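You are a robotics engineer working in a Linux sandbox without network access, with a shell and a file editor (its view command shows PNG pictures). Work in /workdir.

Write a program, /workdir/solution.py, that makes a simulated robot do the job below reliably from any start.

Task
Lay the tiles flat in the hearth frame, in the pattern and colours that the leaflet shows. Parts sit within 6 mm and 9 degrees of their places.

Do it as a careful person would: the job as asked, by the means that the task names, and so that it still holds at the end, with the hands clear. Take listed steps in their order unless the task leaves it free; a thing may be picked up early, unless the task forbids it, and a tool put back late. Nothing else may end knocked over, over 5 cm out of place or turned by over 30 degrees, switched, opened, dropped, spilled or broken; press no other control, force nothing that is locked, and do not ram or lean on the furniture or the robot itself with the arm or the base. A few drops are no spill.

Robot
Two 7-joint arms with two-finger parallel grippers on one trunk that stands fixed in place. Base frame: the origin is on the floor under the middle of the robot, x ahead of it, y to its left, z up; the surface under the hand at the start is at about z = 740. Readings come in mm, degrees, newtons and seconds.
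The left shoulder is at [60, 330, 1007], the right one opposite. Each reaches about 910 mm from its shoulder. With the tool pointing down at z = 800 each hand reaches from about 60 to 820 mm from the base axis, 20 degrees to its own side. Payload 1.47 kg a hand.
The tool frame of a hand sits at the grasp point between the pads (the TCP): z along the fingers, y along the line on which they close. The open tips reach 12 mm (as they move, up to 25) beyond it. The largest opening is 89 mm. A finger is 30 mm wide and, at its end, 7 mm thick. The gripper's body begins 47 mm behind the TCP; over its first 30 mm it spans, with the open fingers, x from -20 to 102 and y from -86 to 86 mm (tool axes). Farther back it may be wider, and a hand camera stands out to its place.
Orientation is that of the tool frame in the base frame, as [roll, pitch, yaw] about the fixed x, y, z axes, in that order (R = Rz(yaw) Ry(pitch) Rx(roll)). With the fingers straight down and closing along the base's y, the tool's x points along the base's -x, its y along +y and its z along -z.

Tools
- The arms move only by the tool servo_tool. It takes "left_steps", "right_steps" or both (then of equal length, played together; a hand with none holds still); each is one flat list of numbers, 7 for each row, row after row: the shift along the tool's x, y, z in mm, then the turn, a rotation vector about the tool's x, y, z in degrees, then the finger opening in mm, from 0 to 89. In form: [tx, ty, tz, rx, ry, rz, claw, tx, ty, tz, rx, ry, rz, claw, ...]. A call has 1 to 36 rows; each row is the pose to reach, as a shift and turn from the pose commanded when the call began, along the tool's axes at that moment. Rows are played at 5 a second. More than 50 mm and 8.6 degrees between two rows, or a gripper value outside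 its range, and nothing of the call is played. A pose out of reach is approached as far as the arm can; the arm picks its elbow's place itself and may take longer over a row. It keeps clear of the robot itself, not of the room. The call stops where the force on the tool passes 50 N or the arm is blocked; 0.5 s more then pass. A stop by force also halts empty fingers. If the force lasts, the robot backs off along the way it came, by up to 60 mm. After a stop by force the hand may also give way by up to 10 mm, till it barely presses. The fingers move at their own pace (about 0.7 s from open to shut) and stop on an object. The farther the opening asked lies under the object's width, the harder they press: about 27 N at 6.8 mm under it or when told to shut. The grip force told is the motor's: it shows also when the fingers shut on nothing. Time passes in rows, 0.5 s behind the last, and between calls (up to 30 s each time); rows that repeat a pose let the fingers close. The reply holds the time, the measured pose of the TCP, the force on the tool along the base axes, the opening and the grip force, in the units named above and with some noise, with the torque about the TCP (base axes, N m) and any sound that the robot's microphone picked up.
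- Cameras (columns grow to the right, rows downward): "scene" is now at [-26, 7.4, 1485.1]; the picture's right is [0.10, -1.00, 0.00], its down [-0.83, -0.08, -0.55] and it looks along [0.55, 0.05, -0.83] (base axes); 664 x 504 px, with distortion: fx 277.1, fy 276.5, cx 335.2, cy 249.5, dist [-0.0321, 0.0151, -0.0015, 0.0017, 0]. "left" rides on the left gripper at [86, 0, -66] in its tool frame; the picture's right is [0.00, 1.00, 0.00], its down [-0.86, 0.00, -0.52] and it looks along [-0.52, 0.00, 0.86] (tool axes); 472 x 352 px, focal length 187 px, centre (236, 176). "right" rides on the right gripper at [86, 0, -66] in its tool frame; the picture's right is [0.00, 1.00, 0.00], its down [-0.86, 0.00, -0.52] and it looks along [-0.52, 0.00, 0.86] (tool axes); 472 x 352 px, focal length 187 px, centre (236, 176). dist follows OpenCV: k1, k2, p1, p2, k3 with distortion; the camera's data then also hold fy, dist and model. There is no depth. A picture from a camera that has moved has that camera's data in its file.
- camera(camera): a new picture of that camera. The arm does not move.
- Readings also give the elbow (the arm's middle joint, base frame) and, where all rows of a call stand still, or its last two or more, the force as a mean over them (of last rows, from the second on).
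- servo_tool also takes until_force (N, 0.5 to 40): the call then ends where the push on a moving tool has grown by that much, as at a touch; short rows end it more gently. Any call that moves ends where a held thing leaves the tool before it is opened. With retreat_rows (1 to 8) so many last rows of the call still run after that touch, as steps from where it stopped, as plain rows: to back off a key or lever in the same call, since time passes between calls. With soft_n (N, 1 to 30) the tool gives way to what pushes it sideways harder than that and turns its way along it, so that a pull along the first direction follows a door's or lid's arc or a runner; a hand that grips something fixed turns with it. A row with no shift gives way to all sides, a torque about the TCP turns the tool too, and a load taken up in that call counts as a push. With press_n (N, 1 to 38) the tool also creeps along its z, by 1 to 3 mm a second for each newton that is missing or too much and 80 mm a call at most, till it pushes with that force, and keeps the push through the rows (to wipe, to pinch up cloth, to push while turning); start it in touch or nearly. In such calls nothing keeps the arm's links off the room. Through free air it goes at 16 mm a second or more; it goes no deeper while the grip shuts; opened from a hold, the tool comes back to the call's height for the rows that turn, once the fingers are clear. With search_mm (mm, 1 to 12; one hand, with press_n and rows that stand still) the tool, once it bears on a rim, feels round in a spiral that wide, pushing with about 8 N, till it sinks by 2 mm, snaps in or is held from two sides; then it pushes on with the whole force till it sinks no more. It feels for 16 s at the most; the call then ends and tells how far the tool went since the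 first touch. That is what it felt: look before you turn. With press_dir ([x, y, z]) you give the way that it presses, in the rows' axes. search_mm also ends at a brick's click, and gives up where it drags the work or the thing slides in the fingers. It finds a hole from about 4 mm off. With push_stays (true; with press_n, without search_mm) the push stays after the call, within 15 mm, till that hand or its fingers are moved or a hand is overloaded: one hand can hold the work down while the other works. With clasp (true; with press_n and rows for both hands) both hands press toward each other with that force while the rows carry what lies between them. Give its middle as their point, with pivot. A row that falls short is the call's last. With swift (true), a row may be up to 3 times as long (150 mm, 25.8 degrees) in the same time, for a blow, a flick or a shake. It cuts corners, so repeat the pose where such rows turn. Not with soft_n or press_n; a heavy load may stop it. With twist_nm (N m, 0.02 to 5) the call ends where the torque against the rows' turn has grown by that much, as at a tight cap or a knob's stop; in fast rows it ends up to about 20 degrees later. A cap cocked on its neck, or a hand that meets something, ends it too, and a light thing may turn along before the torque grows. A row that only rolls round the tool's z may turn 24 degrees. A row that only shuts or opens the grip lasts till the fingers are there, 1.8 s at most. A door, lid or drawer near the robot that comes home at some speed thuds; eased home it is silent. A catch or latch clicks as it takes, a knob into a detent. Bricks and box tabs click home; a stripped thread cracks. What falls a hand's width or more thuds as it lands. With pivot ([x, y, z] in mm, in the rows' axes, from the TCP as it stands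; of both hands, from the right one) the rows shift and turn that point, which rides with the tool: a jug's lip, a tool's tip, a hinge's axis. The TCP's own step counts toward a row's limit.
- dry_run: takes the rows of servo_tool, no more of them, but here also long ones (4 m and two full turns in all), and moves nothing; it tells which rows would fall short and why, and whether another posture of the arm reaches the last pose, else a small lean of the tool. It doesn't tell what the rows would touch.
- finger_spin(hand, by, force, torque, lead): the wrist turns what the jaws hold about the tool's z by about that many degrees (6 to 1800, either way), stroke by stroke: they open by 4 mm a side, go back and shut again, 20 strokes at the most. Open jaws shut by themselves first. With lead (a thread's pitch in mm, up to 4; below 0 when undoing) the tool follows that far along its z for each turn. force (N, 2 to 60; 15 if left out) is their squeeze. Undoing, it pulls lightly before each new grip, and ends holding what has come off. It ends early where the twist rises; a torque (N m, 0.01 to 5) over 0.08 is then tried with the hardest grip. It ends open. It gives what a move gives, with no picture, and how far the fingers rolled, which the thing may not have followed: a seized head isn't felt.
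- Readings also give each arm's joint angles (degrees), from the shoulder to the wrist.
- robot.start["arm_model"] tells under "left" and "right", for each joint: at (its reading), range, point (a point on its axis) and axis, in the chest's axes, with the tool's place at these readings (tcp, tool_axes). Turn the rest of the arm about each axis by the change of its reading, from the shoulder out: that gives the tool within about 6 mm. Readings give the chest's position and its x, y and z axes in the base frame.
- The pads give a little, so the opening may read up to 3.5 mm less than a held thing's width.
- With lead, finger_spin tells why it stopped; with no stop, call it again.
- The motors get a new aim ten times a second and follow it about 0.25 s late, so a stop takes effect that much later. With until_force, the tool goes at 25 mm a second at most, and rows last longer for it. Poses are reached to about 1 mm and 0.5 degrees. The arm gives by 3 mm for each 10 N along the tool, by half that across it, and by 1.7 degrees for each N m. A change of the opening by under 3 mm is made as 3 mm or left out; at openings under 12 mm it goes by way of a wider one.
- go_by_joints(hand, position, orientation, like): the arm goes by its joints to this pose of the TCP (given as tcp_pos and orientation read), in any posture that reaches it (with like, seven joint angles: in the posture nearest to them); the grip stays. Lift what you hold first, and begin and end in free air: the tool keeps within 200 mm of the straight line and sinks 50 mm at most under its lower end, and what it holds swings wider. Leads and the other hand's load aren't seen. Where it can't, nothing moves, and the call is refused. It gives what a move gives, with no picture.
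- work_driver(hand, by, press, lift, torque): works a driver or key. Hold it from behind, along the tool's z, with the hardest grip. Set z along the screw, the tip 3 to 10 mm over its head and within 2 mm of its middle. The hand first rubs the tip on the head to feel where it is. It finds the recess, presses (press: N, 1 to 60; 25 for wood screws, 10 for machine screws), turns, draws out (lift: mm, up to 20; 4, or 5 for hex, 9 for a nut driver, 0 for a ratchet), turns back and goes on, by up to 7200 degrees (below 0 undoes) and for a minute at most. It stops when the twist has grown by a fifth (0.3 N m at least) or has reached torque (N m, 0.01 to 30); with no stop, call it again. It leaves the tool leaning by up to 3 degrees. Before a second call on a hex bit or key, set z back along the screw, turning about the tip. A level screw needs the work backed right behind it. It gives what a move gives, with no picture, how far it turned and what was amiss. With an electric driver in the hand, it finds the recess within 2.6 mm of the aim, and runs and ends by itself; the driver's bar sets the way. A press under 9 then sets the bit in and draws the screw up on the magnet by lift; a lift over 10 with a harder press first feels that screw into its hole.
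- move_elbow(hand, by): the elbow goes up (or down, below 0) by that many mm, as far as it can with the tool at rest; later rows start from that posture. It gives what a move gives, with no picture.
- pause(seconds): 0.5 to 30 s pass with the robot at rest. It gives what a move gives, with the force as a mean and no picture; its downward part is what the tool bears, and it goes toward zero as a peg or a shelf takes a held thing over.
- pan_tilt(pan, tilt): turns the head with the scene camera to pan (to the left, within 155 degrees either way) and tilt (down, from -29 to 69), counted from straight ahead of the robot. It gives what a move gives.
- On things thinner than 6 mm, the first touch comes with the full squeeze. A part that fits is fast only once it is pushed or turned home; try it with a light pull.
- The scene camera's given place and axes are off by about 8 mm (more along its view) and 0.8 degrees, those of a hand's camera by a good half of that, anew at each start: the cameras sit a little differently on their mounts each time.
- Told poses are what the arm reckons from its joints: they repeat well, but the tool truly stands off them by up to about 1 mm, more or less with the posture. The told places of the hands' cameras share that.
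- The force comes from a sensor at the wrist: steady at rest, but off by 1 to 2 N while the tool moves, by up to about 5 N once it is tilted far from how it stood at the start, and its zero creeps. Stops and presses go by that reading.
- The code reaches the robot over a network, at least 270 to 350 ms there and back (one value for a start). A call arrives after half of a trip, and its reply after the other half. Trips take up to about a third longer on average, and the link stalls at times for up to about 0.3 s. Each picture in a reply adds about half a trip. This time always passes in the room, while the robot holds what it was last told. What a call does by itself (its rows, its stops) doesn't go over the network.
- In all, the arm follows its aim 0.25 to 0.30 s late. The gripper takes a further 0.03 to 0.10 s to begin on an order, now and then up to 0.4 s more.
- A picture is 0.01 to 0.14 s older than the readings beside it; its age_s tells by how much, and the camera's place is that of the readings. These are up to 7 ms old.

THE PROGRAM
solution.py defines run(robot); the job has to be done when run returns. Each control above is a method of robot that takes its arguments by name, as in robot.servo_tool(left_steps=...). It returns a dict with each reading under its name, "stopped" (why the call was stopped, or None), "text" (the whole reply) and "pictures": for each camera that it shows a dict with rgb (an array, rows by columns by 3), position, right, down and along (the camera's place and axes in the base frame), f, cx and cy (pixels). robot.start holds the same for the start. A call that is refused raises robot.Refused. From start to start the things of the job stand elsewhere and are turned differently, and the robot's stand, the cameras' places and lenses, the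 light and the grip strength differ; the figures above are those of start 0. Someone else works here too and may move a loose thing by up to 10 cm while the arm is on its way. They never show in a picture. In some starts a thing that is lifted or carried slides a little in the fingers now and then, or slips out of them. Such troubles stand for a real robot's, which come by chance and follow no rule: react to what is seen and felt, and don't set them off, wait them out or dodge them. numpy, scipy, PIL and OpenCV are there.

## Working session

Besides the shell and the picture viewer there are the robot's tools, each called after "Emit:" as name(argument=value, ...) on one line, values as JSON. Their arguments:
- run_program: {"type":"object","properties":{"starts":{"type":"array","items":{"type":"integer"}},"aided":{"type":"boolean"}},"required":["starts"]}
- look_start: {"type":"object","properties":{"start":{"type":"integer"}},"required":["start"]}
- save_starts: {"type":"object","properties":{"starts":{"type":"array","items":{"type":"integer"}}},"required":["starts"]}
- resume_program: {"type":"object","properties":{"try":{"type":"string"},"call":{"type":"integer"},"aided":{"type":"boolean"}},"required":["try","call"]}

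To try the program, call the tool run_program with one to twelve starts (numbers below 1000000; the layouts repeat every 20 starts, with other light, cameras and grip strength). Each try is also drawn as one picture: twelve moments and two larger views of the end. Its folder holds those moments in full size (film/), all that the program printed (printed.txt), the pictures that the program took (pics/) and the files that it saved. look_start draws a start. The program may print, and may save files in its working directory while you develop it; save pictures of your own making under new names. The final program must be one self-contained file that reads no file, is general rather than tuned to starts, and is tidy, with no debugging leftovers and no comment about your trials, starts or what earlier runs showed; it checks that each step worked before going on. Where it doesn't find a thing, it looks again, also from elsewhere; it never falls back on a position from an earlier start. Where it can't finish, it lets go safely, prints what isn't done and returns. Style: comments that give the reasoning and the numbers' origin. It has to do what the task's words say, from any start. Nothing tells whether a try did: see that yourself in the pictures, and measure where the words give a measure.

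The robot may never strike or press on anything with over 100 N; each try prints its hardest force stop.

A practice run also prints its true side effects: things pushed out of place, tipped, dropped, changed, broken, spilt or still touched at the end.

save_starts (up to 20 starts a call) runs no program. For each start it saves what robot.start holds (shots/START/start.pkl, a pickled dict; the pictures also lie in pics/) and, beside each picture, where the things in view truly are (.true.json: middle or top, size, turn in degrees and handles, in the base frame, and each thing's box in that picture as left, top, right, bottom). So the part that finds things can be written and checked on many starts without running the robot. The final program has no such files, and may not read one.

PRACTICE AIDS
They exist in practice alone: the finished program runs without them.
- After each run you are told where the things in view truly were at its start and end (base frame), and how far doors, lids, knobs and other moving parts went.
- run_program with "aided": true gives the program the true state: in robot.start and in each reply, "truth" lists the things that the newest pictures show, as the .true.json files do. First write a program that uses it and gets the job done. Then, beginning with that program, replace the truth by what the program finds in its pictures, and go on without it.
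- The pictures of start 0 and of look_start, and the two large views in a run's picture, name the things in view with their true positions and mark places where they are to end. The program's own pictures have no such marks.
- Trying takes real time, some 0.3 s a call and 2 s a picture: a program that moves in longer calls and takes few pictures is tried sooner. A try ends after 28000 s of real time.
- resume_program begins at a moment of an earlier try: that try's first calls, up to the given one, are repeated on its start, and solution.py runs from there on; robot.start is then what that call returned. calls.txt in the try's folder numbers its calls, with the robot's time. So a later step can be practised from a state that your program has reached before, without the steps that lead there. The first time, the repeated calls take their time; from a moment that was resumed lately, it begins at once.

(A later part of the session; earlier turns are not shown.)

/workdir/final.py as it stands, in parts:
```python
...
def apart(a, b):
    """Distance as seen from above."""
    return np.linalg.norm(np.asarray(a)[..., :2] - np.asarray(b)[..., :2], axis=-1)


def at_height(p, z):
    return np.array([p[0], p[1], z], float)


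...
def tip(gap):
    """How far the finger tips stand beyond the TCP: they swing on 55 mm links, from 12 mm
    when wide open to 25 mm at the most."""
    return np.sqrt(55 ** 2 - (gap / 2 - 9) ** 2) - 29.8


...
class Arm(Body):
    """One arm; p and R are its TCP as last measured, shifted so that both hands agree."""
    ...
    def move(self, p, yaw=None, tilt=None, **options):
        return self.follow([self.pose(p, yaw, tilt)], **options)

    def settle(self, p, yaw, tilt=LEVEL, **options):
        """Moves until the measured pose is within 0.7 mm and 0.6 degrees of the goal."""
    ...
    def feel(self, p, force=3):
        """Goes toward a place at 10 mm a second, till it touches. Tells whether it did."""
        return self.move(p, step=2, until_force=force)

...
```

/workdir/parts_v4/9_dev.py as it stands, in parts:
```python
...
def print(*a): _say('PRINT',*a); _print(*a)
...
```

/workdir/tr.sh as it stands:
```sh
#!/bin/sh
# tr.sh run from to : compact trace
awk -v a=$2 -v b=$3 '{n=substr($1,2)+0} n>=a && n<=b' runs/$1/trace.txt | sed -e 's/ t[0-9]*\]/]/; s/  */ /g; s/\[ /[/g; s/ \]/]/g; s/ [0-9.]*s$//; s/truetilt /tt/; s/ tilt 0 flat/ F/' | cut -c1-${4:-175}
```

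```bash
cd /workdir && ./tr.sh 017_start14 400 660 200 | grep -v "hearth\|locate 4"
```

```text
[410] locate 7 red [585.2 370.9 755.4] yaw -7.5 tilt 22 ODD ov 0.92 cert 1.04 flat 1.03 free +0.19 (tilt 22 dz -3.1) | err [0.2 0.9 -0.1] -0.5 tt21
[410] survey done 14
[410] REVIEW 5
[418] HANDLE red [452.3 224.1 758.5] yaw -5.3 F 3 J [-4 19 25 122 22 35 -88]
[422] locate 2 red [452.6 223.9 758.5] yaw -4.8 F ov 0.93 cert 1.29 flat 1.66 free +0.00 (tilt 0 dz -0.2) | err [-0.4 0.9 0.] 0.2 tt0
[422] take left cost 48 [452.6 223.9 780.2] yaw -5 twist 10 [0. 0.] w 39.0 open 45 depth 9.0 True
[425] PRINT Setback: a finger came down on something by the oblong.
[426] PARK left [-5 8 20 142 -6 30 15]
[428] SURVEY
[442] locate 7 red [585.2 370.8 756.2] yaw 172.5 tilt 22 ODD ov 0.91 cert 1.04 flat 1.08 free +0.21 (tilt 22 dz -2.3) | err [0.2 -0.2 0.7] -0.5 tt21
[442] survey done 14
[442] REVIEW 5
[450] HANDLE red [452.6 223.9 758.5] yaw -4.8 F 3 J [-6 20 27 122 21 34 -88]
[454] locate 2 red [452.5 224.1 758.5] yaw 175.3 F ov 0.93 cert 1.30 flat 1.65 free +0.00 (tilt 2 dz -0.2) | err [-0.5 1.1 0.] 0.3 tt0
[454] take left cost 0 [452.5 224.1 780.2] yaw -5 twist 10 [0. 0.] w 39.0 open 51 depth 9.0 True
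[459] PRINT Setback: the fingers missed the oblong.
[460] PARK left [-7 8 22 142 -6 31 15]
[462] SURVEY
[476] locate 7 red [585.2 371.1 755.3] yaw -7.6 tilt 22 ODD ov 0.92 cert 1.06 flat 1.18 free +0.19 (tilt 22 dz -3.2) | err [0.2 0.1 -0.2] -0.6 tt21
[476] survey done 14
[476] REVIEW 5
[484] HANDLE red [452.5 224.1 758.5] yaw 175.3 F 3 J [-5 20 26 122 21 35 -87]
[488] locate 2 red [454. 223.5 758.5] yaw 174.3 F ov 0.93 cert 1.28 flat 1.66 free +0.01 (tilt 1 dz 0.6) | err [0. 0.5 0.] 0.3 tt0
[488] take left cost 48 [454. 223.5 780.2] yaw -6 twist 9 [0. 0.] w 39.0 open 45 depth 9.0 True
[491] PRINT Setback: a finger came down on something by the oblong.
[492] PARK left [-6 8 21 142 -6 30 14]
[494] SURVEY
[508] locate 7 red [585.2 371.1 755.7] yaw -6.9 tilt 22 ODD ov 0.92 cert 1.07 flat 1.12 free +0.21 (tilt 22 dz -2.8) | err [0.2 0.1 0.2] 0.1 tt21
[508] survey done 14
[508] REVIEW 5
[516] HANDLE red [454. 223.5 758.5] yaw 174.3 F 3 J [-4 20 26 122 22 35 -88]
[516] PARK left [-4 20 26 122 22 35 -88]
[522] locate 2 red [453.8 222.4 758.5] yaw 174.4 F ov 0.91 cert 1.11 flat 1.55 free +0.02 (tilt 1 dz -0.2) | err [-0.2 -0.6 0.] 0.4 tt0
[522] take right cost 48 [453.8 222.4 780.2] yaw -6 twist -60 [0. 0.] w 39.0 open 45 depth 9.0 True
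[529] PRINT Setback: the fingers missed the oblong.
[530] PARK right [-94 -74 113 62 64 78 36]
[532] SURVEY
[532] PARK right [-44 -33 -3 138 -2 75 -88]
[547] locate 7 red [454. 224.4 758.5] yaw -5.9 F ov 0.92 cert 1.13 flat 1.49 free +0.02 (tilt 1 dz 1.0) | err [-0. 0.4 0.] 0.1 tt0
[547] locate 7 red [585.1 370.9 756.] yaw -7.1 tilt 22 ODD ov 0.92 cert 1.06 flat 1.09 free +0.20 (tilt 22 dz -2.5) | err [0.1 -0.1 0.5] -0.1 tt21
[547] survey done 14
[547] REVIEW 5
[555] HANDLE red [454. 224.4 758.5] yaw -5.9 F 3 J [-6 20 27 122 21 34 -87]
[555] PARK left [-6 20 27 122 21 34 -87]
[561] locate 2 red [455. 223.7 758.5] yaw -5.6 F ov 0.91 cert 1.13 flat 1.55 free +0.01 (tilt 2 dz -1.0) | err [1. -0.3 0.] 0.4 tt0
[561] take right cost 48 [455. 223.7 780.2] yaw -6 twist -60 [0. 0.] w 39.0 open 45 depth 9.0 True
[565] taken True gap 38.6 off [0.7 -0.3 0.2]
[565] lay [0. 62.] yaw 1
[567] hold [-0.5 0.2 0.4] pitch 2.3 score 1.35 cert 1.2 gap 38.6 | err [0.3 -0.8 -0.4] -0.5 tt0
[569] feel False [-0.2 -0. -0.3]
[576] locate 2 red [488.4 150.5 771.5] yaw -179.1 F ov 0.98 cert 1.38 flat 1.68 free +0.01 (tilt 0 dz -0.5) | err [0.4 -0.5 0.] -0.1 tt0
[576] SEAT red [0. -1.5] [1.5 0.]
[576] PARK right [-92 -67 110 75 62 78 20]
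[578] HANDLE red [585.1 370.9 756.] yaw -7.1 tilt 22 ODD 2 J [-40 -33 -6 138 -3 75 -87]
[578] PARK right [-40 -33 -6 138 -3 75 -87]
[583] locate 2 red [585.3 371.2 755.6] yaw -7.6 tilt 22 ODD ov 0.94 cert 1.14 flat 1.13 free +0.33 (tilt 22 dz -2.9) | err [0.3 0.2 0.1] -0.6 tt21
[587] take left cost 167 [583.8 363.4 771.8] yaw 263 twist -101 [0. 0.] w 81.0 open 89 depth 10.0 False
[593] taken False gap 80.3 off [0.3 -0.1 0.1]
[593] ASIDE
[595] feel True [-0.1 -0.2 15.1] F [0.3 -0.2 1.] T [0. 0.04 0.]
[597] HANDLE red [580.7 289.8 758.5] yaw -15.5 F 2 J [-1 24 13 114 -29 47 -72]
[601] locate 2 red [581.1 289.6 758.5] yaw 165.2 F ov 0.94 cert 1.21 flat 1.58 free +0.01 (tilt 2 dz 0.0) | err [0.1 0.6 0.] 0.2 tt0
[601] take left cost 0 [581.1 289.6 780.2] yaw -15 twist -10 [0. 0.] w 39.0 open 51 depth 9.0 True
[605] taken True gap 38.6 off [0.4 0.4 0.4]
[605] lay [-62. 0.] yaw -89
[607] hold [1.2 0.7 4.1] pitch 1.0 score 1.03 cert 0.99 gap 38.6 | err [-0.1 0.7 -0.3] 0.3 tt0
[610] feel False [-0.2 0.1 0.1]
[617] locate 2 red [427.2 89.1 771.5] yaw 90.7 F ov 0.97 cert 1.41 flat 1.66 free +0.05 (tilt 2 dz 0.8) | err [0.2 0.1 0.] -0.3 tt0
[617] SEAT red [0.3 -0.3] [0.4 0.1]
[617] HANDLE red [351.4 359.5 758.5] yaw -98.2 F 1 J [7 8 26 134 -5 39 -52]
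[621] locate 2 red [352.5 359.6 758.5] yaw 81.9 F ov 0.94 cert 1.41 flat 1.72 free +0.00 (tilt 2 dz -0.1) | err [0.5 0.6 0.] -0.1 tt0
[621] take left cost 476 [348.9 334.4 781.6] yaw 82 twist 81 [20. -3.] w 39.0 open 45 depth 11.2 False
[627] taken False gap 38.6 off [-0. -1. -0.6]
[627] ASIDE
[629] feel True [0.7 0.6 14.9] F [-0.4 0. 0.8] T [-0.03 -0.07 -0.02]
[631] PARK left [-47 0 69 147 -32 40 124]
[633] HANDLE red [425.3 278.6 758.5] yaw 75.6 F 1 J [-43 -33 -4 138 -2 75 -88]
[637] locate 2 red [425.2 278.6 758.5] yaw -104.4 F ov 0.96 cert 1.19 flat 1.58 free +0.01 (tilt 1 dz 0.2) | err [0.2 0.6 0.] -0.4 tt0
[637] take left cost 0 [425.2 278.6 780.2] yaw 256 twist -96 [0. 0.] w 39.0 open 51 depth 9.0 True
[642] taken True gap 38.6 off [-0.1 -0.2 -0.3]
[642] lay [-0. -62.] yaw 541
[644] hold [-1.1 -1.3 -0.4] pitch 0.6 score 1.34 cert 1.32 gap 38.6 | err [0. 0.6 0.3] -0.1 tt1
[646] feel False [0.1 -0.5 0.3]
[653] locate 2 red [489.7 31.1 771.5] yaw 1.0 F ov 0.97 cert 1.54 flat 1.76 free +0.01 (tilt 0 dz 0.6) | err [-0.3 1.1 0.] -0.0 tt0
[653] SEAT red [-0.1 1.9] [1.9 0.2]
[653] SLIDE red [489.7 31.1 771.5] yaw 1.0 F [0.1 -1.9] -0.2
[653] take left cost 52 [489.7 31.1 796.4] yaw 181 twist -144 [0. 0.] w 39.0 open 51 depth 5.8 True
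[659] taken True gap 38.6 off [0.1 0.3 -0.1]
```

```bash
cd /workdir && cat off.py | head -40; cat > z9.py <<'E'
from off import *
import json,sys
from PIL import Image
f=sys.argv[1]; gap=float(sys.argv[2])
im=np.array(Image.open(f).convert('RGB')).astype('f4')
im=np.clip((im/255)**.55*255,0,255).astype('u1')
S=5
big=cv2.resize(im[:,:,::-1],None,fx=S,fy=S,interpolation=cv2.INTER_CUBIC)
axes=np.array([[0,1,0],[-.856,0,-.517],[-.517,0,.856]])
def pr(P):
    c=(np.array(P,float)-[86,0,-66])@axes.T
    return tuple(np.int32((c[:2]/c[2]*187+[236,176])*S))
for s in (1,-1):
  for dy in (0,7,14,21):
    for dz in range(0,41,10):
        cv2.circle(big,pr([15,s*(gap/2+dy),tip(gap)-dz]),2,(0,255,255),-1)
a=big[130*S:300*S,90*S:190*S]; b=big[130*S:300*S,282*S:382*S]
cv2.imwrite('v/c.png',np.hstack([a,b]))
E
python3 z9.py runs/017_start14/pics/191_left.png 88.8 2>&1 | tail -3; ls runs/017_start14/pics | grep -E "^1(8|9)"
```

```text
import json,glob,os,pickle,numpy as np,cv2
from PIL import Image
from final import *
def pic(f):
    j=json.load(open(f[:-4]+'.json')); j={k:(np.array(v) if isinstance(v,list) else v) for k,v in j.items()}
    j['rgb']=np.array(Image.open(f).convert('RGB')); j['file']=f; return j
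def pics(run,cam='*'):
    return [f for f in sorted(glob.glob(f'/workdir/runs/{run}/pics/*_{cam}.png')) if not os.path.basename(f).startswith('000')]
def draw(v,polys,s=3,col=(0,255,0),img=None):
    if img is None: img=cv2.resize(v.picture['rgb'][...,::-1].copy(),None,fx=s,fy=s,interpolation=cv2.INTER_CUBIC)
    for P in polys:
        cv2.polylines(img,[np.int32(((v.project(P)+.5)*s-.5)*16)],True,col,1,cv2.LINE_AA,4)
    return img
def tiledraw(v,t,s=3,col=(0,255,0),img=None):
    c=t.corners;n=len(c)//2
    return draw(v,[c[:n],c[n:]]+[c[[i,i+n]] for i in range(n)],s,col,img)
class Rec:
    def __init__(s,run):
        s.rec=pickle.load(open(f'/workdir/runs/{run}/rec.pkl','rb')); s.idx={}
        for f in pics(run):
            j=json.load(open(f[:-4]+'.json')); s.idx[(tuple(j['position']),tuple(j['along']),j['age_s'])]=f
        s.cache={}; s.dz=1.8*(int(run[:3])<=11)
    def view(s,d):
        p=d['pic']; f=s.idx[(tuple(np.array(p['position']).tolist()),tuple(np.array(p['along']).tolist()),p['age_s'])]
        if f not in s.cache:
            v=View(dict(pic(f),truth=p.get('truth')),d['white'],np.zeros(6),d['offset'],d['gap']); v.eye,v.axes=d['eye']-UP*s.dz,d['axes']; s.cache[f]=v
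        return s.cache[f]
def T(t): return Tile(*t)
    fp = builtins.open(filename, "rb")
FileNotFoundError: [Errno 2] No such file or directory: 'runs/017_start14/pics/191_left.png'
181_left.json
181_left.png
183_left.json
183_left.png
185_left.json
185_left.png
198_left.json
198_left.png
```

```bash
cd /workdir && python3 z9.py runs/017_start14/pics/185_left.png 88.8 2>&1 | tail -3; cat runs/017_start14/pics/185_left.json | head -c 600; python3 - <<'E'
import json,glob
for f in glob.glob('/workdir/shots/14/*.true.json')+glob.glob('/workdir/shots/14/pics/*.true.json'):
    for u in json.load(open(f)) if isinstance(json.load(open(f)),list) else json.load(open(f)).get('things',[]):
        if 'frame' in u['name'] or 'board' in u['name']: print(f,u)
E
```

```text
{"position": [532.4, 225.3, 889.7], "right": [-0.0456, -0.9989, 0.0021], "down": [-0.8544, 0.0401, 0.5181], "along": [-0.5178, 0.0218, -0.8553], "f": 186.6, "cx": 236.0, "cy": 176.0, "age_s": 0.02}/workdir/shots/14/pics/000_scene.true.json {'name': 'hearth frame', 'centre': [490.0, 90.0, 761.0], 'size': [196.0, 196.0, 19.0], 'yaw': -90.0, 'tilt': 0, 'foot_top_z': [752.0, 771.0], 'box': [298, 217, 368, 276]}
/workdir/shots/14/pics/000_scene.true.json {'name': 'tiling board', 'centre': [625.0, 90.0, 746.0], 'size': [540.0, 590.0, 12.0], 'yaw': -90.0, 'tilt': 0, 'foot_top_z': [740.0, 752.0], 'box': [239, 170, 417, 305]}
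/workdir/shots/14/pics/000_right.true.json {'name': 'hearth frame', 'centre': [490.0, 90.0, 761.0], 'size': [196.0, 196.0, 19.0], 'yaw': -90.0, 'tilt': 0, 'foot_top_z': [752.0, 771.0], 'box': [315, 97, 450, 188]}
/workdir/shots/14/pics/000_right.true.json {'name': 'tiling board', 'centre': [625.0, 90.0, 746.0], 'size': [540.0, 590.0, 12.0], 'yaw': -90.0, 'tilt': 0, 'foot_top_z': [740.0, 752.0], 'box': [242, 58, 472, 266]}
/workdir/shots/14/pics/000_left.true.json {'name': 'hearth frame', 'centre': [490.0, 90.0, 761.0], 'size': [196.0, 196.0, 19.0], 'yaw': -90.0, 'tilt': 0, 'foot_top_z': [752.0, 771.0], 'box': [155, 80, 281, 186]}
/workdir/shots/14/pics/000_left.true.json {'name': 'tiling board', 'centre': [625.0, 90.0, 746.0], 'size': [540.0, 590.0, 12.0], 'yaw': -90.0, 'tilt': 0, 'foot_top_z': [740.0, 752.0], 'box': [33, 31, 390, 263]}
```

View /workdir/v/c.png

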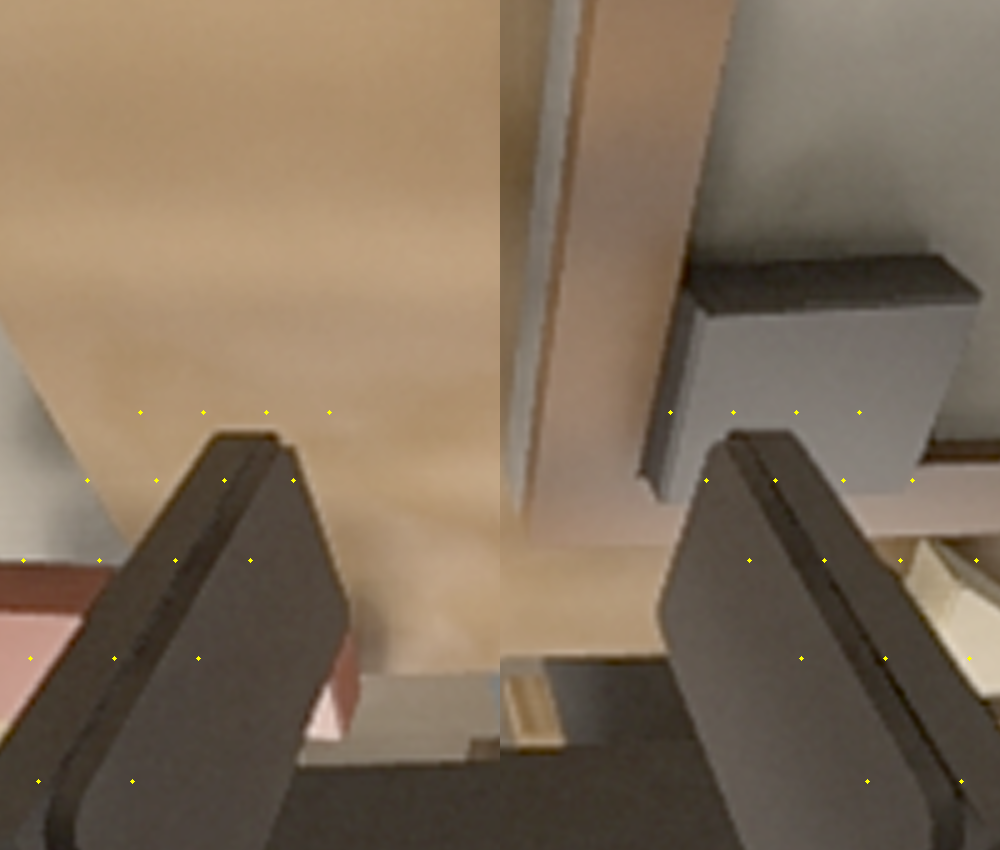

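```bash
cd /workdir && cat > q1.py <<'E'

def run(robot):
    np.set_printoptions(precision=1,suppress=True)
    a=Arm(robot,'left'); a.opening=a.gap
    r=robot.camera(camera='left')
    print([(u['name'],u['centre'],u['yaw']) for u in r['truth'] if 'centre' in u and apart(u['centre'],a.p)<170])
    print('at',a.p,a.roll,a.gap)
    p0=a.p.copy(); yaw=a.roll
    def probe(p,yaw,gap,zend):
        a.move(at_height(a.p,805),gap=gap,hold=3)
        a.settle(at_height(p,800),yaw)
        f0=np.array(robot.pause(seconds=.5)['left_wrist_force'])
        t=a.feel(at_height(p,zend),force=3)
        r=robot.pause(seconds=.5)
        print('probe',p[:2],'gap',a.gap,'touch',t,'tcp',a.p,'tipz',round(a.p[2]-tip(a.gap),1),'F',np.array(r['left_wrist_force'])-f0,r['left_ft_torque'])
    probe(p0,yaw,45,780)
    probe(p0,yaw,51,780)
    # square to the frame's left rail, where the board is free
    for u in (18,16,14,13,12,11,10,9,8,7):
        probe(np.array([530,188+u+5.,0]),0,10,779.5)
    a.move(at_height(a.p,850))
    r=robot.camera(camera='left')
    print([(u['name'],u['centre'],u['yaw']) for u in r['truth'] if 'centre' in u and apart(u['centre'],a.p)<170])
E
cat final.py q1.py > solution.py
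```

```text
(no output)
```

Emit:
resume_program(try="017_start14", call=292, aided=true)

```text
start 14: the program ran to its end; ended at 720 s after 69 calls; force stops 0; side effects: none; picture: runs/018_start14/film.png
truly, at the start (base frame, mm): square tile middle [390.0, -63.0, 758.0], turned -87.0 degrees; oblong tile middle [352.0, 359.0, 758.0], turned -98.0 degrees; triangle tile middle [351.0, 82.0, 758.0], turned 95.0 degrees; square tile middle [390.0, -138.0, 758.0], turned -94.0 degrees; oblong tile middle [447.0, 232.0, 758.0], turned -3.0 degrees; triangle tile middle [457.0, -132.0, 758.0], turned -83.0 degrees; square tile middle [527.0, -52.0, 758.0], turned -91.0 degrees; oblong tile middle [540.0, 275.0, 758.0], turned -92.0 degrees; triangle tile middle [651.0, -29.0, 758.0], turned 147.0 degrees; square tile middle [454.0, -51.0, 758.0], turned 160.0 degrees; oblong tile middle [585.0, 370.0, 755.0], turned -8.0 degrees; triangle tile middle [567.0, -131.0, 758.0], turned 29.0 degrees; centre tile middle [650.0, 40.0, 758.0], turned -90.0 degrees; hearth frame middle [490.0, 90.0, 761.0], turned -90.0 degrees; tiling board middle [625.0, 90.0, 746.0], turned -90.0 degrees; spare tile middle [650.0, 140.0, 758.0], turned -86.0 degrees
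truly, at the end (base frame, mm): square tile middle [427.0, 152.0, 771.0], turned -90.0 degrees; oblong tile middle [352.0, 359.0, 758.0], turned -98.0 degrees; triangle tile middle [351.0, 82.0, 758.0], turned 95.0 degrees; square tile middle [551.0, 153.0, 771.0], turned -180.0 degrees; oblong tile middle [453.0, 223.0, 758.0], turned -5.0 degrees; triangle tile middle [457.0, -132.0, 758.0], turned -83.0 degrees; square tile middle [550.0, 30.0, 771.0], turned -90.0 degrees; oblong tile middle [551.0, 91.0, 771.0], turned -89.0 degrees; triangle tile middle [651.0, -29.0, 758.0], turned 147.0 degrees; square tile middle [429.0, 29.0, 771.0], turned -180.0 degrees; oblong tile middle [585.0, 371.0, 755.0], turned -7.0 degrees; triangle tile middle [567.0, -131.0, 758.0], turned 29.0 degrees; centre tile middle [650.0, 40.0, 758.0], turned -90.0 degrees; hearth frame middle [489.0, 91.0, 761.0], turned -90.0 degrees; spare tile middle [650.0, 140.0, 758.0], turned -86.0 degrees; tiling board middle [625.0, 90.0, 746.0], turned -90.0 degrees
[('square tile', [427.0, 152.0, 771.0], -90.0), ('oblong tile', [352.0, 359.0, 758.0], -98.0), ('square tile', [551.0, 153.0, 771.0], -180.0), ('oblong tile', [453.0, 223.0, 758.0], -5.0), ('oblong tile', [551.0, 91.0, 771.0], -89.0), ('hearth frame', [489.0, 91.0, 761.0], -90.0)]
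at [451.2 221.3 794.6] -5.500000000000011 44.9
probe [451.2 221.3] gap 44.9 touch True tcp [451.3 221.5 786.3] tipz 762.8 F [-0.2  0.3  0.1] [-0.06, 0.05, 0.01]
probe [451.2 221.3] gap 50.3 touch True tcp [450.9 221.3 792.8] tipz 770.0 F [-0.2  0.5 -0.1] [-0.05, 0.02, 0.01]
probe [530. 211.] gap 10.5 touch False tcp [529.7 211.  779.3] tipz 754.2 F [ 0.4 -0.1 -0.1] [-0.04, 0.06, 0.01]
probe [530. 209.] gap 10.5 touch False tcp [529.9 208.5 779.7] tipz 754.6 F [ 0.  -0.1  0. ] [-0.04, 0.04, 0.02]
probe [530. 207.] gap 10.5 touch True tcp [530.3 206.8 787.9] tipz 762.8 F [ 0.3 -0.1  0.3] [-0.02, 0.07, 0.02]
probe [530. 206.] gap 10.5 touch True tcp [530.4 205.5 788. ] tipz 762.9 F [ 0.1 -0.2  0.2] [-0.04, 0.07, 0.01]
probe [530. 205.] gap 10.5 touch True tcp [530.2 204.5 788. ] tipz 762.9 F [ 0.  -0.1  0. ] [0.0, 0.03, 0.02]
probe [530. 204.] gap 10.5 touch True tcp [529.6 203.8 787.9] tipz 762.8 F [-0.2 -0.1  0.1] [-0.03, 0.02, 0.02]
probe [530. 203.] gap 10.5 touch True tcp [530.3 202.6 788. ] tipz 762.9 F [ 0.3  0.3 -0.4] [-0.05, 0.09, 0.02]
probe [530. 202.] gap 10.5 touch True tcp [530.  202.3 787.8] tipz 762.7 F [0.  0.3 0. ] [-0.02, 0.07, 0.01]
probe [530. 201.] gap 10.5 touch True tcp [530.3 200.8 794.9] tipz 769.8 F [ 0.1 -0.4  0.1] [0.02, 0.06, 0.02]
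probe [530. 200.] gap 10.5 touch True tcp [530.5 200.  795.5] tipz 770.4 F [-0.1 -0.1  0.1] [-0.02, 0.04, 0.01]
[('square tile', [427.0, 152.0, 771.0], -90.0), ('square tile', [551.0, 153.0, 771.0], -180.0), ('oblong tile', [453.0, 223.0, 758.0], -5.0), ('oblong tile', [551.0, 91.0, 771.0], -89.0), ('hearth frame', [489.0, 91.0, 761.0], -90.0), ('spare tile', [650.0, 140.0, 758.0], -86.0), ('tiling board', [625.0, 90.0, 746.0], -90.0)]
```

```bash
cd /workdir && ./tr.sh 017_start9 268 282 200 | grep -v "hearth\|locate 4"; echo ...; ./tr.sh 017_start9 282 500 200 | grep -v "hearth\|locate 4\|survey\|SURVEY\|PARK\|REVIEW"
```

```text
[272] locate 2 cream [471.2 60.6 771.5] yaw -136.7 F ov 0.88 cert 1.42 flat 1.67 free +0.00 (tilt 1 dz 0.4) | err [0.8 1.6 0.] 0.3 tt0
[272] SEAT cream [-0.1 1.5] [1.5 1.7]
[272] HANDLE cream [389.8 -42.2 758.5] yaw -13.4 F 3 J [0 18 34 122 -15 43 -91]
[276] locate 2 cream [389.8 -41.9 758.5] yaw -13.6 F ov 0.93 cert 1.35 flat 1.79 free +0.06 (tilt 3 dz 2.3) | err [0.7 -0.3 0.] -0.6 tt0
[276] take left cost 0 [389.8 -41.9 781.] yaw -14 twist 35 [0. 0.] w 27.4 open 39 depth 9.0 True
[281] PRINT Setback: the fingers missed the triangle.
[282] PARK left [24 23 25 122 -16 38 46]
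...
[298] locate 7 cream [392.7 -34.9 758.5] yaw -16.4 F ov 0.87 cert 1.20 flat 1.59 free +0.05 (tilt 4 dz 1.9) | err [-0. -0.1 0.] -0.4 tt0
[306] SLIDE red [439.1 30.5 771.5] yaw 179.8 F [0.7 -2.1] -0.0
[306] DRAG red [439.1 30.5 771.5] yaw 179.8 F [0.7 -2.1] -0.0
[308] feel True [0.7 -0.1 15.7] F [-0.1 0.1 0.6] T [0.02 0. -0.01]
[315] locate 2 red [439.2 30.8 771.5] yaw 0.1 F ov 0.95 cert 1.30 flat 1.64 free +0.07 (tilt 1 dz 2.4) | err [1.2 0.8 0.] 0.1 tt0
[315] SEAT red [-0.7 1.9] [2.1 0.4]
[315] SLIDE red [439.2 30.8 771.5] yaw 0.1 F [0.7 -1.9] -0.4
[315] DRAG red [439.2 30.8 771.5] yaw 0.1 F [0.7 -1.9] -0.4
[317] feel True [0.7 -0. 15.8] F [0.1 0.3 0.1] T [-0.04 0.01 0.]
[324] locate 2 red [439.1 30.9 771.5] yaw 179.9 F ov 0.95 cert 1.28 flat 1.64 free +0.06 (tilt 2 dz 1.9) | err [1.1 0.9 0.] -0.1 tt0
[324] SEAT red [-1. 2.1] [2.3 0.1]
[324] HANDLE cream [422.3 -147.8 758.5] yaw -136.7 F 3 J [25 14 14 125 -5 41 42]
[328] locate 2 cream [422.2 -147.4 758.5] yaw -136.8 F ov 0.90 cert 1.29 flat 1.77 free +0.06 (tilt 6 dz 2.3) | err [-0.1 1.6 0.] 0.2 tt0
[328] take left cost 9 [422.2 -147.4 781.] yaw 43 twist 96 [0. 0.] w 27.4 open 39 depth 9.0 True
[334] taken True gap 27.6 off [0.1 0.3 -0.]
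[334] lay [-31.6 -31.6] yaw 315
[336] hold [-1.3 -0.4 -1.4] pitch 1.8 score 1.08 cert 0.94 gap 27.6 | err [2.6 1. 1.] 0.7 tt0
[339] feel False [-0.7 -0.1 -0.5]
[346] locate 2 cream [408.7 61.9 771.5] yaw 135.9 F ov 0.90 cert 1.41 flat 1.71 free +0.01 (tilt 2 dz 0.6) | err [1.2 1.8 0.] -0.1 tt0
[346] SEAT cream [-0.1 2.9] [2.9 1.1]
[346] SLIDE cream [408.7 61.9 771.5] yaw 135.9 F [0.1 -2.9] -1.1
[346] DRAG cream [408.7 61.9 771.5] yaw 135.9 F [0.1 -2.9] -1.1
[348] feel True [-0.5 0.1 15.5] F [-0.2 0.1 0.4] T [-0.01 0. 0.]
[355] locate 2 cream [409.7 60.3 771.5] yaw 135.1 F ov 0.94 cert 1.52 flat 1.73 free +0.01 (tilt 3 dz 0.7) | err [1.4 3. 0.] 0.1 tt0
[355] SEAT cream [0.7 1.5] [1.7 0.1]
[355] HANDLE cream [567.5 -148.3 758.5] yaw -138.9 F 2 J [13 8 25 134 -5 39 -4]
[359] locate 2 cream [566.8 -147.6 758.5] yaw -138.9 F ov 0.92 cert 1.30 flat 1.77 free +0.08 (tilt 5 dz 2.5) | err [-0.2 1.8 0.] 0.1 tt0
[359] take left cost 9 [566.8 -147.6 781.] yaw 41 twist 84 [0. 0.] w 27.4 open 39 depth 9.0 True
[364] taken True gap 27.6 off [0.7 0.7 0.5]
[364] lay [-31.6 31.6] yaw 225
[366] hold [0.2 1.5 -0.6] pitch 2.4 score 1.24 cert 1.0 gap 27.6 | err [1.1 -0.6 0.7] 0.3 tt0
[369] feel False [-0.6 -0.4 0.7]
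[376] locate 2 cream [410.8 122.2 771.5] yaw 43.5 F ov 0.85 cert 1.28 flat 1.69 free +0.05 (tilt 1 dz 2.1) | err [2.3 -0.6 0.] -0.5 tt0
[376] SEAT cream [1.9 0.7] [2. 1.4]
[376] HANDLE cream [392.7 -34.9 758.5] yaw -16.4 F 1 J [-19 2 50 141 -3 38 -102]
[380] locate 2 cream [393. -34.9 758.5] yaw -16.2 F ov 0.91 cert 1.32 flat 1.80 free +0.07 (tilt 2 dz 3.0) | err [0.2 -0.1 0.] -0.2 tt0
[380] take left cost 131 [408. -40.4 780.1] yaw -16 twist 31 [0. 0.] w 25.2 open 37 depth 10.0 False
[387] PRINT Setback: the fingers missed the triangle.
[404] locate 7 cream [394.6 -32.9 758.5] yaw -16.8 F ov 0.84 cert 1.12 flat 1.64 free +0.07 (tilt 9 dz 3.2) | err [0.6 -1. 0.] 0.2 tt0
[412] SLIDE cream [471.2 59.5 771.5] yaw -137.0 F [0.5 -1.2] 1.9
[412] DRAG cream [471.2 59.5 771.5] yaw -137.0 F [0.5 -1.2] 1.9
[414] feel True [-0.4 -0.2 15.6] F [-0.4 0.2 0.4] T [-0.02 -0.03 0.]
[421] locate 2 cream [471.5 60.3 771.5] yaw -136.7 F ov 0.93 cert 1.53 flat 1.71 free +0.00 (tilt 0 dz 0.0) | err [0.2 2.3 0.] 0.3 tt0
[421] SEAT cream [0.2 1.8] [1.8 1.5]
[421] HANDLE cream [394.6 -32.9 758.5] yaw -16.8 F 1 J [6 17 28 123 -12 42 -93]
[425] locate 2 cream [394.6 -32.5 758.5] yaw -16.8 F ov 0.91 cert 1.35 flat 1.82 free +0.07 (tilt 5 dz 2.3) | err [0.6 -0.6 0.] 0.2 tt0
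[425] take left cost 180 [409.7 -37.6 780.] yaw -17 twist 30 [0. 0.] w 26.4 open 32 depth 10.0 False
[428] PRINT Setback: a finger came down on something by the triangle.
[453] HANDLE cream [394.6 -32.5 758.5] yaw -16.8 F 1 J [-9 12 32 132 27 32 -91]
[457] locate 2 cream [394.7 -32.7 758.5] yaw -16.8 F ov 0.91 cert 1.31 flat 1.80 free +0.09 (tilt 4 dz 2.7) | err [0.7 -0.8 0.] 0.2 tt0
[457] take left cost 180 [409.8 -37.8 780.] yaw -17 twist 30 [0. 0.] w 26.4 open 32 depth 10.0 False
[460] PRINT Setback: a finger came down on something by the triangle.
[485] HANDLE cream [394.7 -32.7 758.5] yaw -16.8 F 1 J [-8 12 31 132 28 32 -91]
[489] locate 2 cream [395.1 -32.6 758.5] yaw -16.3 F ov 0.93 cert 1.34 flat 1.81 free +0.05 (tilt 2 dz 2.1) | err [1.1 -0.7 0.] 0.7 tt0
[489] take left cost 188 [410.2 -38.1 780.1] yaw 164 twist -150 [0. 0.] w 25.2 open 31 depth 10.0 False
[495] taken False gap 19.2 off [0.8 -0.5 6.4]
[495] ASIDE
[497] feel True [0.4 0.2 15.1] F [-0.1 -0.2 0.6] T [0. -0.02 0.]
[499] HANDLE cream [400.4 -68.9 758.5] yaw 0.3 F 1 J [16 28 35 112 -22 47 -117]
```

```bash
cd /workdir && ./tr.sh 017_start5 55 90 200 | grep -v "hearth\|locate 4\|locate 7"; echo ...; ./tr.sh 017_start5 200 300 200 | grep -v "hearth\|locate 4\|survey\|SURVEY\|PARK\|REVIEW"; echo; ./tr.sh 017_start19 196 250 200 | grep -v "hearth\|locate 4\|survey\|SURVEY\|PARK\|REVIEW"
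```

```text
[57] survey done 14
[57] HANDLE black [499.9 125.6 758.5] yaw 84.2 F 4 J [43 28 3 90 14 49 -53]
[61] locate 2 black [500.2 125. 758.5] yaw -5.6 F ov 0.76 cert 1.12 flat 1.48 free +0.02 (tilt 4 dz -0.3) | err [-0.8 -0. 0.] 0.4 tt0
[61] take right cost 0 [500.2 125. 780.2] yaw -6 twist -52 [0. 0.] w 39.0 open 51 depth 9.0 True
[67] PRINT Setback: the fingers missed the square.
[68] PARK right [56 44 -14 84 12 53 45]
[70] SURVEY
[84] survey done 14
[84] HANDLE black [533.7 -162.7 758.5] yaw 94.7 F 4 J [24 37 28 83 -4 51 -43]
[88] locate 2 black [533.7 -162.6 758.5] yaw -85.2 F ov 0.79 cert 1.21 flat 1.55 free +0.04 (tilt 2 dz -1.3) | err [-1.3 0.4 0.] -0.2 tt0
[88] take right cost 0 [533.7 -162.6 780.2] yaw 95 twist 75 [0. 0.] w 39.0 open 51 depth 9.0 True
...
[206] locate 2 red [488.4 51.8 771.5] yaw 180.0 F ov 0.97 cert 1.54 flat 1.76 free +0.00 (tilt 1 dz 0.4) | err [-1.6 0.8 0.] -0.0 tt0
[206] SEAT red [-0.3 0.1] [0.3 0.]
[206] HANDLE red [509.7 275.8 753.9] yaw 103.0 tilt 13 ODD 2 J [18 19 15 118 -7 44 38]
[210] locate 2 red [510.7 277. 782.] yaw 104.9 tilt 66 ODD ov 0.20 cert 0.12 flat -0.03 free +0.33 (tilt 66 dz 10.5) | err [0.7 2. 26.5] 1.9 tt12
[214] PRINT Setback: the oblong is not where it was.
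[232] locate 7 red [570.1 289.9 752.6] yaw -78.3 tilt 11 ODD ov 0.93 cert 1.06 flat 1.08 free +0.10 (tilt 11 dz -5.9) | err [0.1 0.9 -0.9] -0.3 tt10
[240] HANDLE red [570.1 289.9 752.6] yaw -78.3 tilt 11 ODD 2 J [-12 20 32 122 18 35 -87]
[246] locate 2 red [569.5 289.1 752.1] yaw 102.0 tilt 9 ODD ov 0.67 cert 0.73 flat 1.12 free +0.19 (tilt 9 dz 5.6) | err [-0.5 0.1 -1.4] 0.0 tt10
[250] take left cost 187 [569.6 285.3 770.5] yaw 99 twist 104 [39. 7.] w 41.8 open 62 depth 8.7 False
[254] taken False gap 39.1 off [0.6 -0.8 0.2]
[254] ASIDE
[256] feel True [-0.1 0.8 14.8] F [-0.4 0.1 1.6] T [-0.02 0.04 -0.02]
[258] HANDLE red [484.4 191. 758.5] yaw -88.4 F 2 J [11 41 35 103 -54 92 161]
[262] locate 2 red [483.2 191.4 758.5] yaw 89.2 F ov 0.93 cert 1.11 flat 1.44 free +0.01 (tilt 2 dz -0.7) | err [-0.8 0.4 0.] -0.8 tt0
[262] take left cost 0 [483.2 191.4 780.2] yaw 269 twist -73 [0. 0.] w 39.0 open 51 depth 9.0 True
[266] taken True gap 38.9 off [-0.1 0.1 -0.]
[266] lay [-62. 0.] yaw 270
[268] hold [-0.6 0.7 0.3] pitch 0.5 score 1.04 cert 1.11 gap 38.9 | err [-1.4 0.6 -0.4] -0.1 tt0
[270] feel False [0.4 0.3 -0.5]
[277] locate 2 red [427.3 -10.1 771.5] yaw 89.6 F ov 0.96 cert 1.43 flat 1.64 free +0.01 (tilt 2 dz 0.5) | err [-1.7 0.9 0.] -0.4 tt0
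[277] SEAT red [0.4 -0.2] [0.4 0.2]
[279] HANDLE red [363.7 243.8 758.5] yaw -109.8 F 1 J [-44 -33 -3 138 -2 75 -88]
[283] locate 2 red [363.9 244. 758.5] yaw -109.8 F ov 0.94 cert 1.28 flat 1.64 free +0.00 (tilt 2 dz -0.1) | err [-1.1 1. 0.] 0.2 tt0
[283] take left cost 459 [355.3 220. 781.6] yaw 70 twist 91 [19. -7.] w 39.0 open 45 depth 11.2 False
[287] taken False gap 39.1 off [0.9 -0. -0.1]
[287] ASIDE
[289] feel True [0.3 0.9 15.3] F [0.4 0.4 1.2] T [0.03 0.03 0.01]
[293] HANDLE red [436.8 179.1 758.5] yaw -104.9 F 1 J [-39 -33 -7 138 -4 75 -86]
[297] locate 2 red [436.2 178.8 758.5] yaw 74.9 F ov 0.93 cert 1.20 flat 1.52 free +0.01 (tilt 3 dz 0.3) | err [-0.8 0.8 0.] -0.1 tt0
[297] take left cost 0 [436.2 178.8 780.2] yaw 255 twist -83 [0. 0.] w 39.0 open 51 depth 9.0 True

[196] locate 2 red [451. 39.8 771.5] yaw -90.0 F ov 0.97 cert 1.33 flat 1.61 free +0.02 (tilt 3 dz -0.1) | err [-1. 0.8 0.] 0.0 tt0
[196] SEAT red [0.5 -0.4] [0.6 0.1]
[198] HANDLE red [522.5 322. 755.6] yaw 49.9 tilt 14 ODD 1 J [-44 -33 -3 138 -2 75 -88]
[202] locate 2 red [522.2 322.2 755.6] yaw 50.1 tilt 12 ODD ov 0.95 cert 1.19 flat 1.50 free +0.12 (tilt 12 dz -2.9) | err [-0.8 0.2 -0.9] -0.9 tt13
[206] take left cost 178 [504.8 308.2 781.7] yaw 56 twist 59 [26. -32.] w 39.0 open 59 depth 15.2 False
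[210] taken False gap 39.2 off [-0.4 -0.1 0.3]
[210] ASIDE
[212] feel True [0. 0.6 14.9] F [-0.1 0. 0.5] T [0. -0.03 -0.01]
[216] HANDLE red [517.5 241.1 758.5] yaw 44.2 F 1 J [-43 -33 -4 138 -2 75 -88]
[220] locate 2 red [569.7 285.7 733.7] yaw -138.4 tilt 75 ODD ov 0.00 cert 0.00 flat -0.33 free +0.22 (tilt 75 dz -12.8) | err [140.7 28.7 -24.8] -2.4 tt0
[224] PRINT Setback: the oblong is not where it was.
[241] locate 7 red [428.3 257.9 758.5] yaw -136.1 F ov 0.85 cert 0.95 flat 1.55 free +0.00 (tilt 2 dz -0.3) | err [-0.7 0.9 0.] -0.1 tt0
[249] HANDLE red [428.3 257.9 758.5] yaw -136.1 F 1 J [-11 9 43 138 28 26 -83]
```

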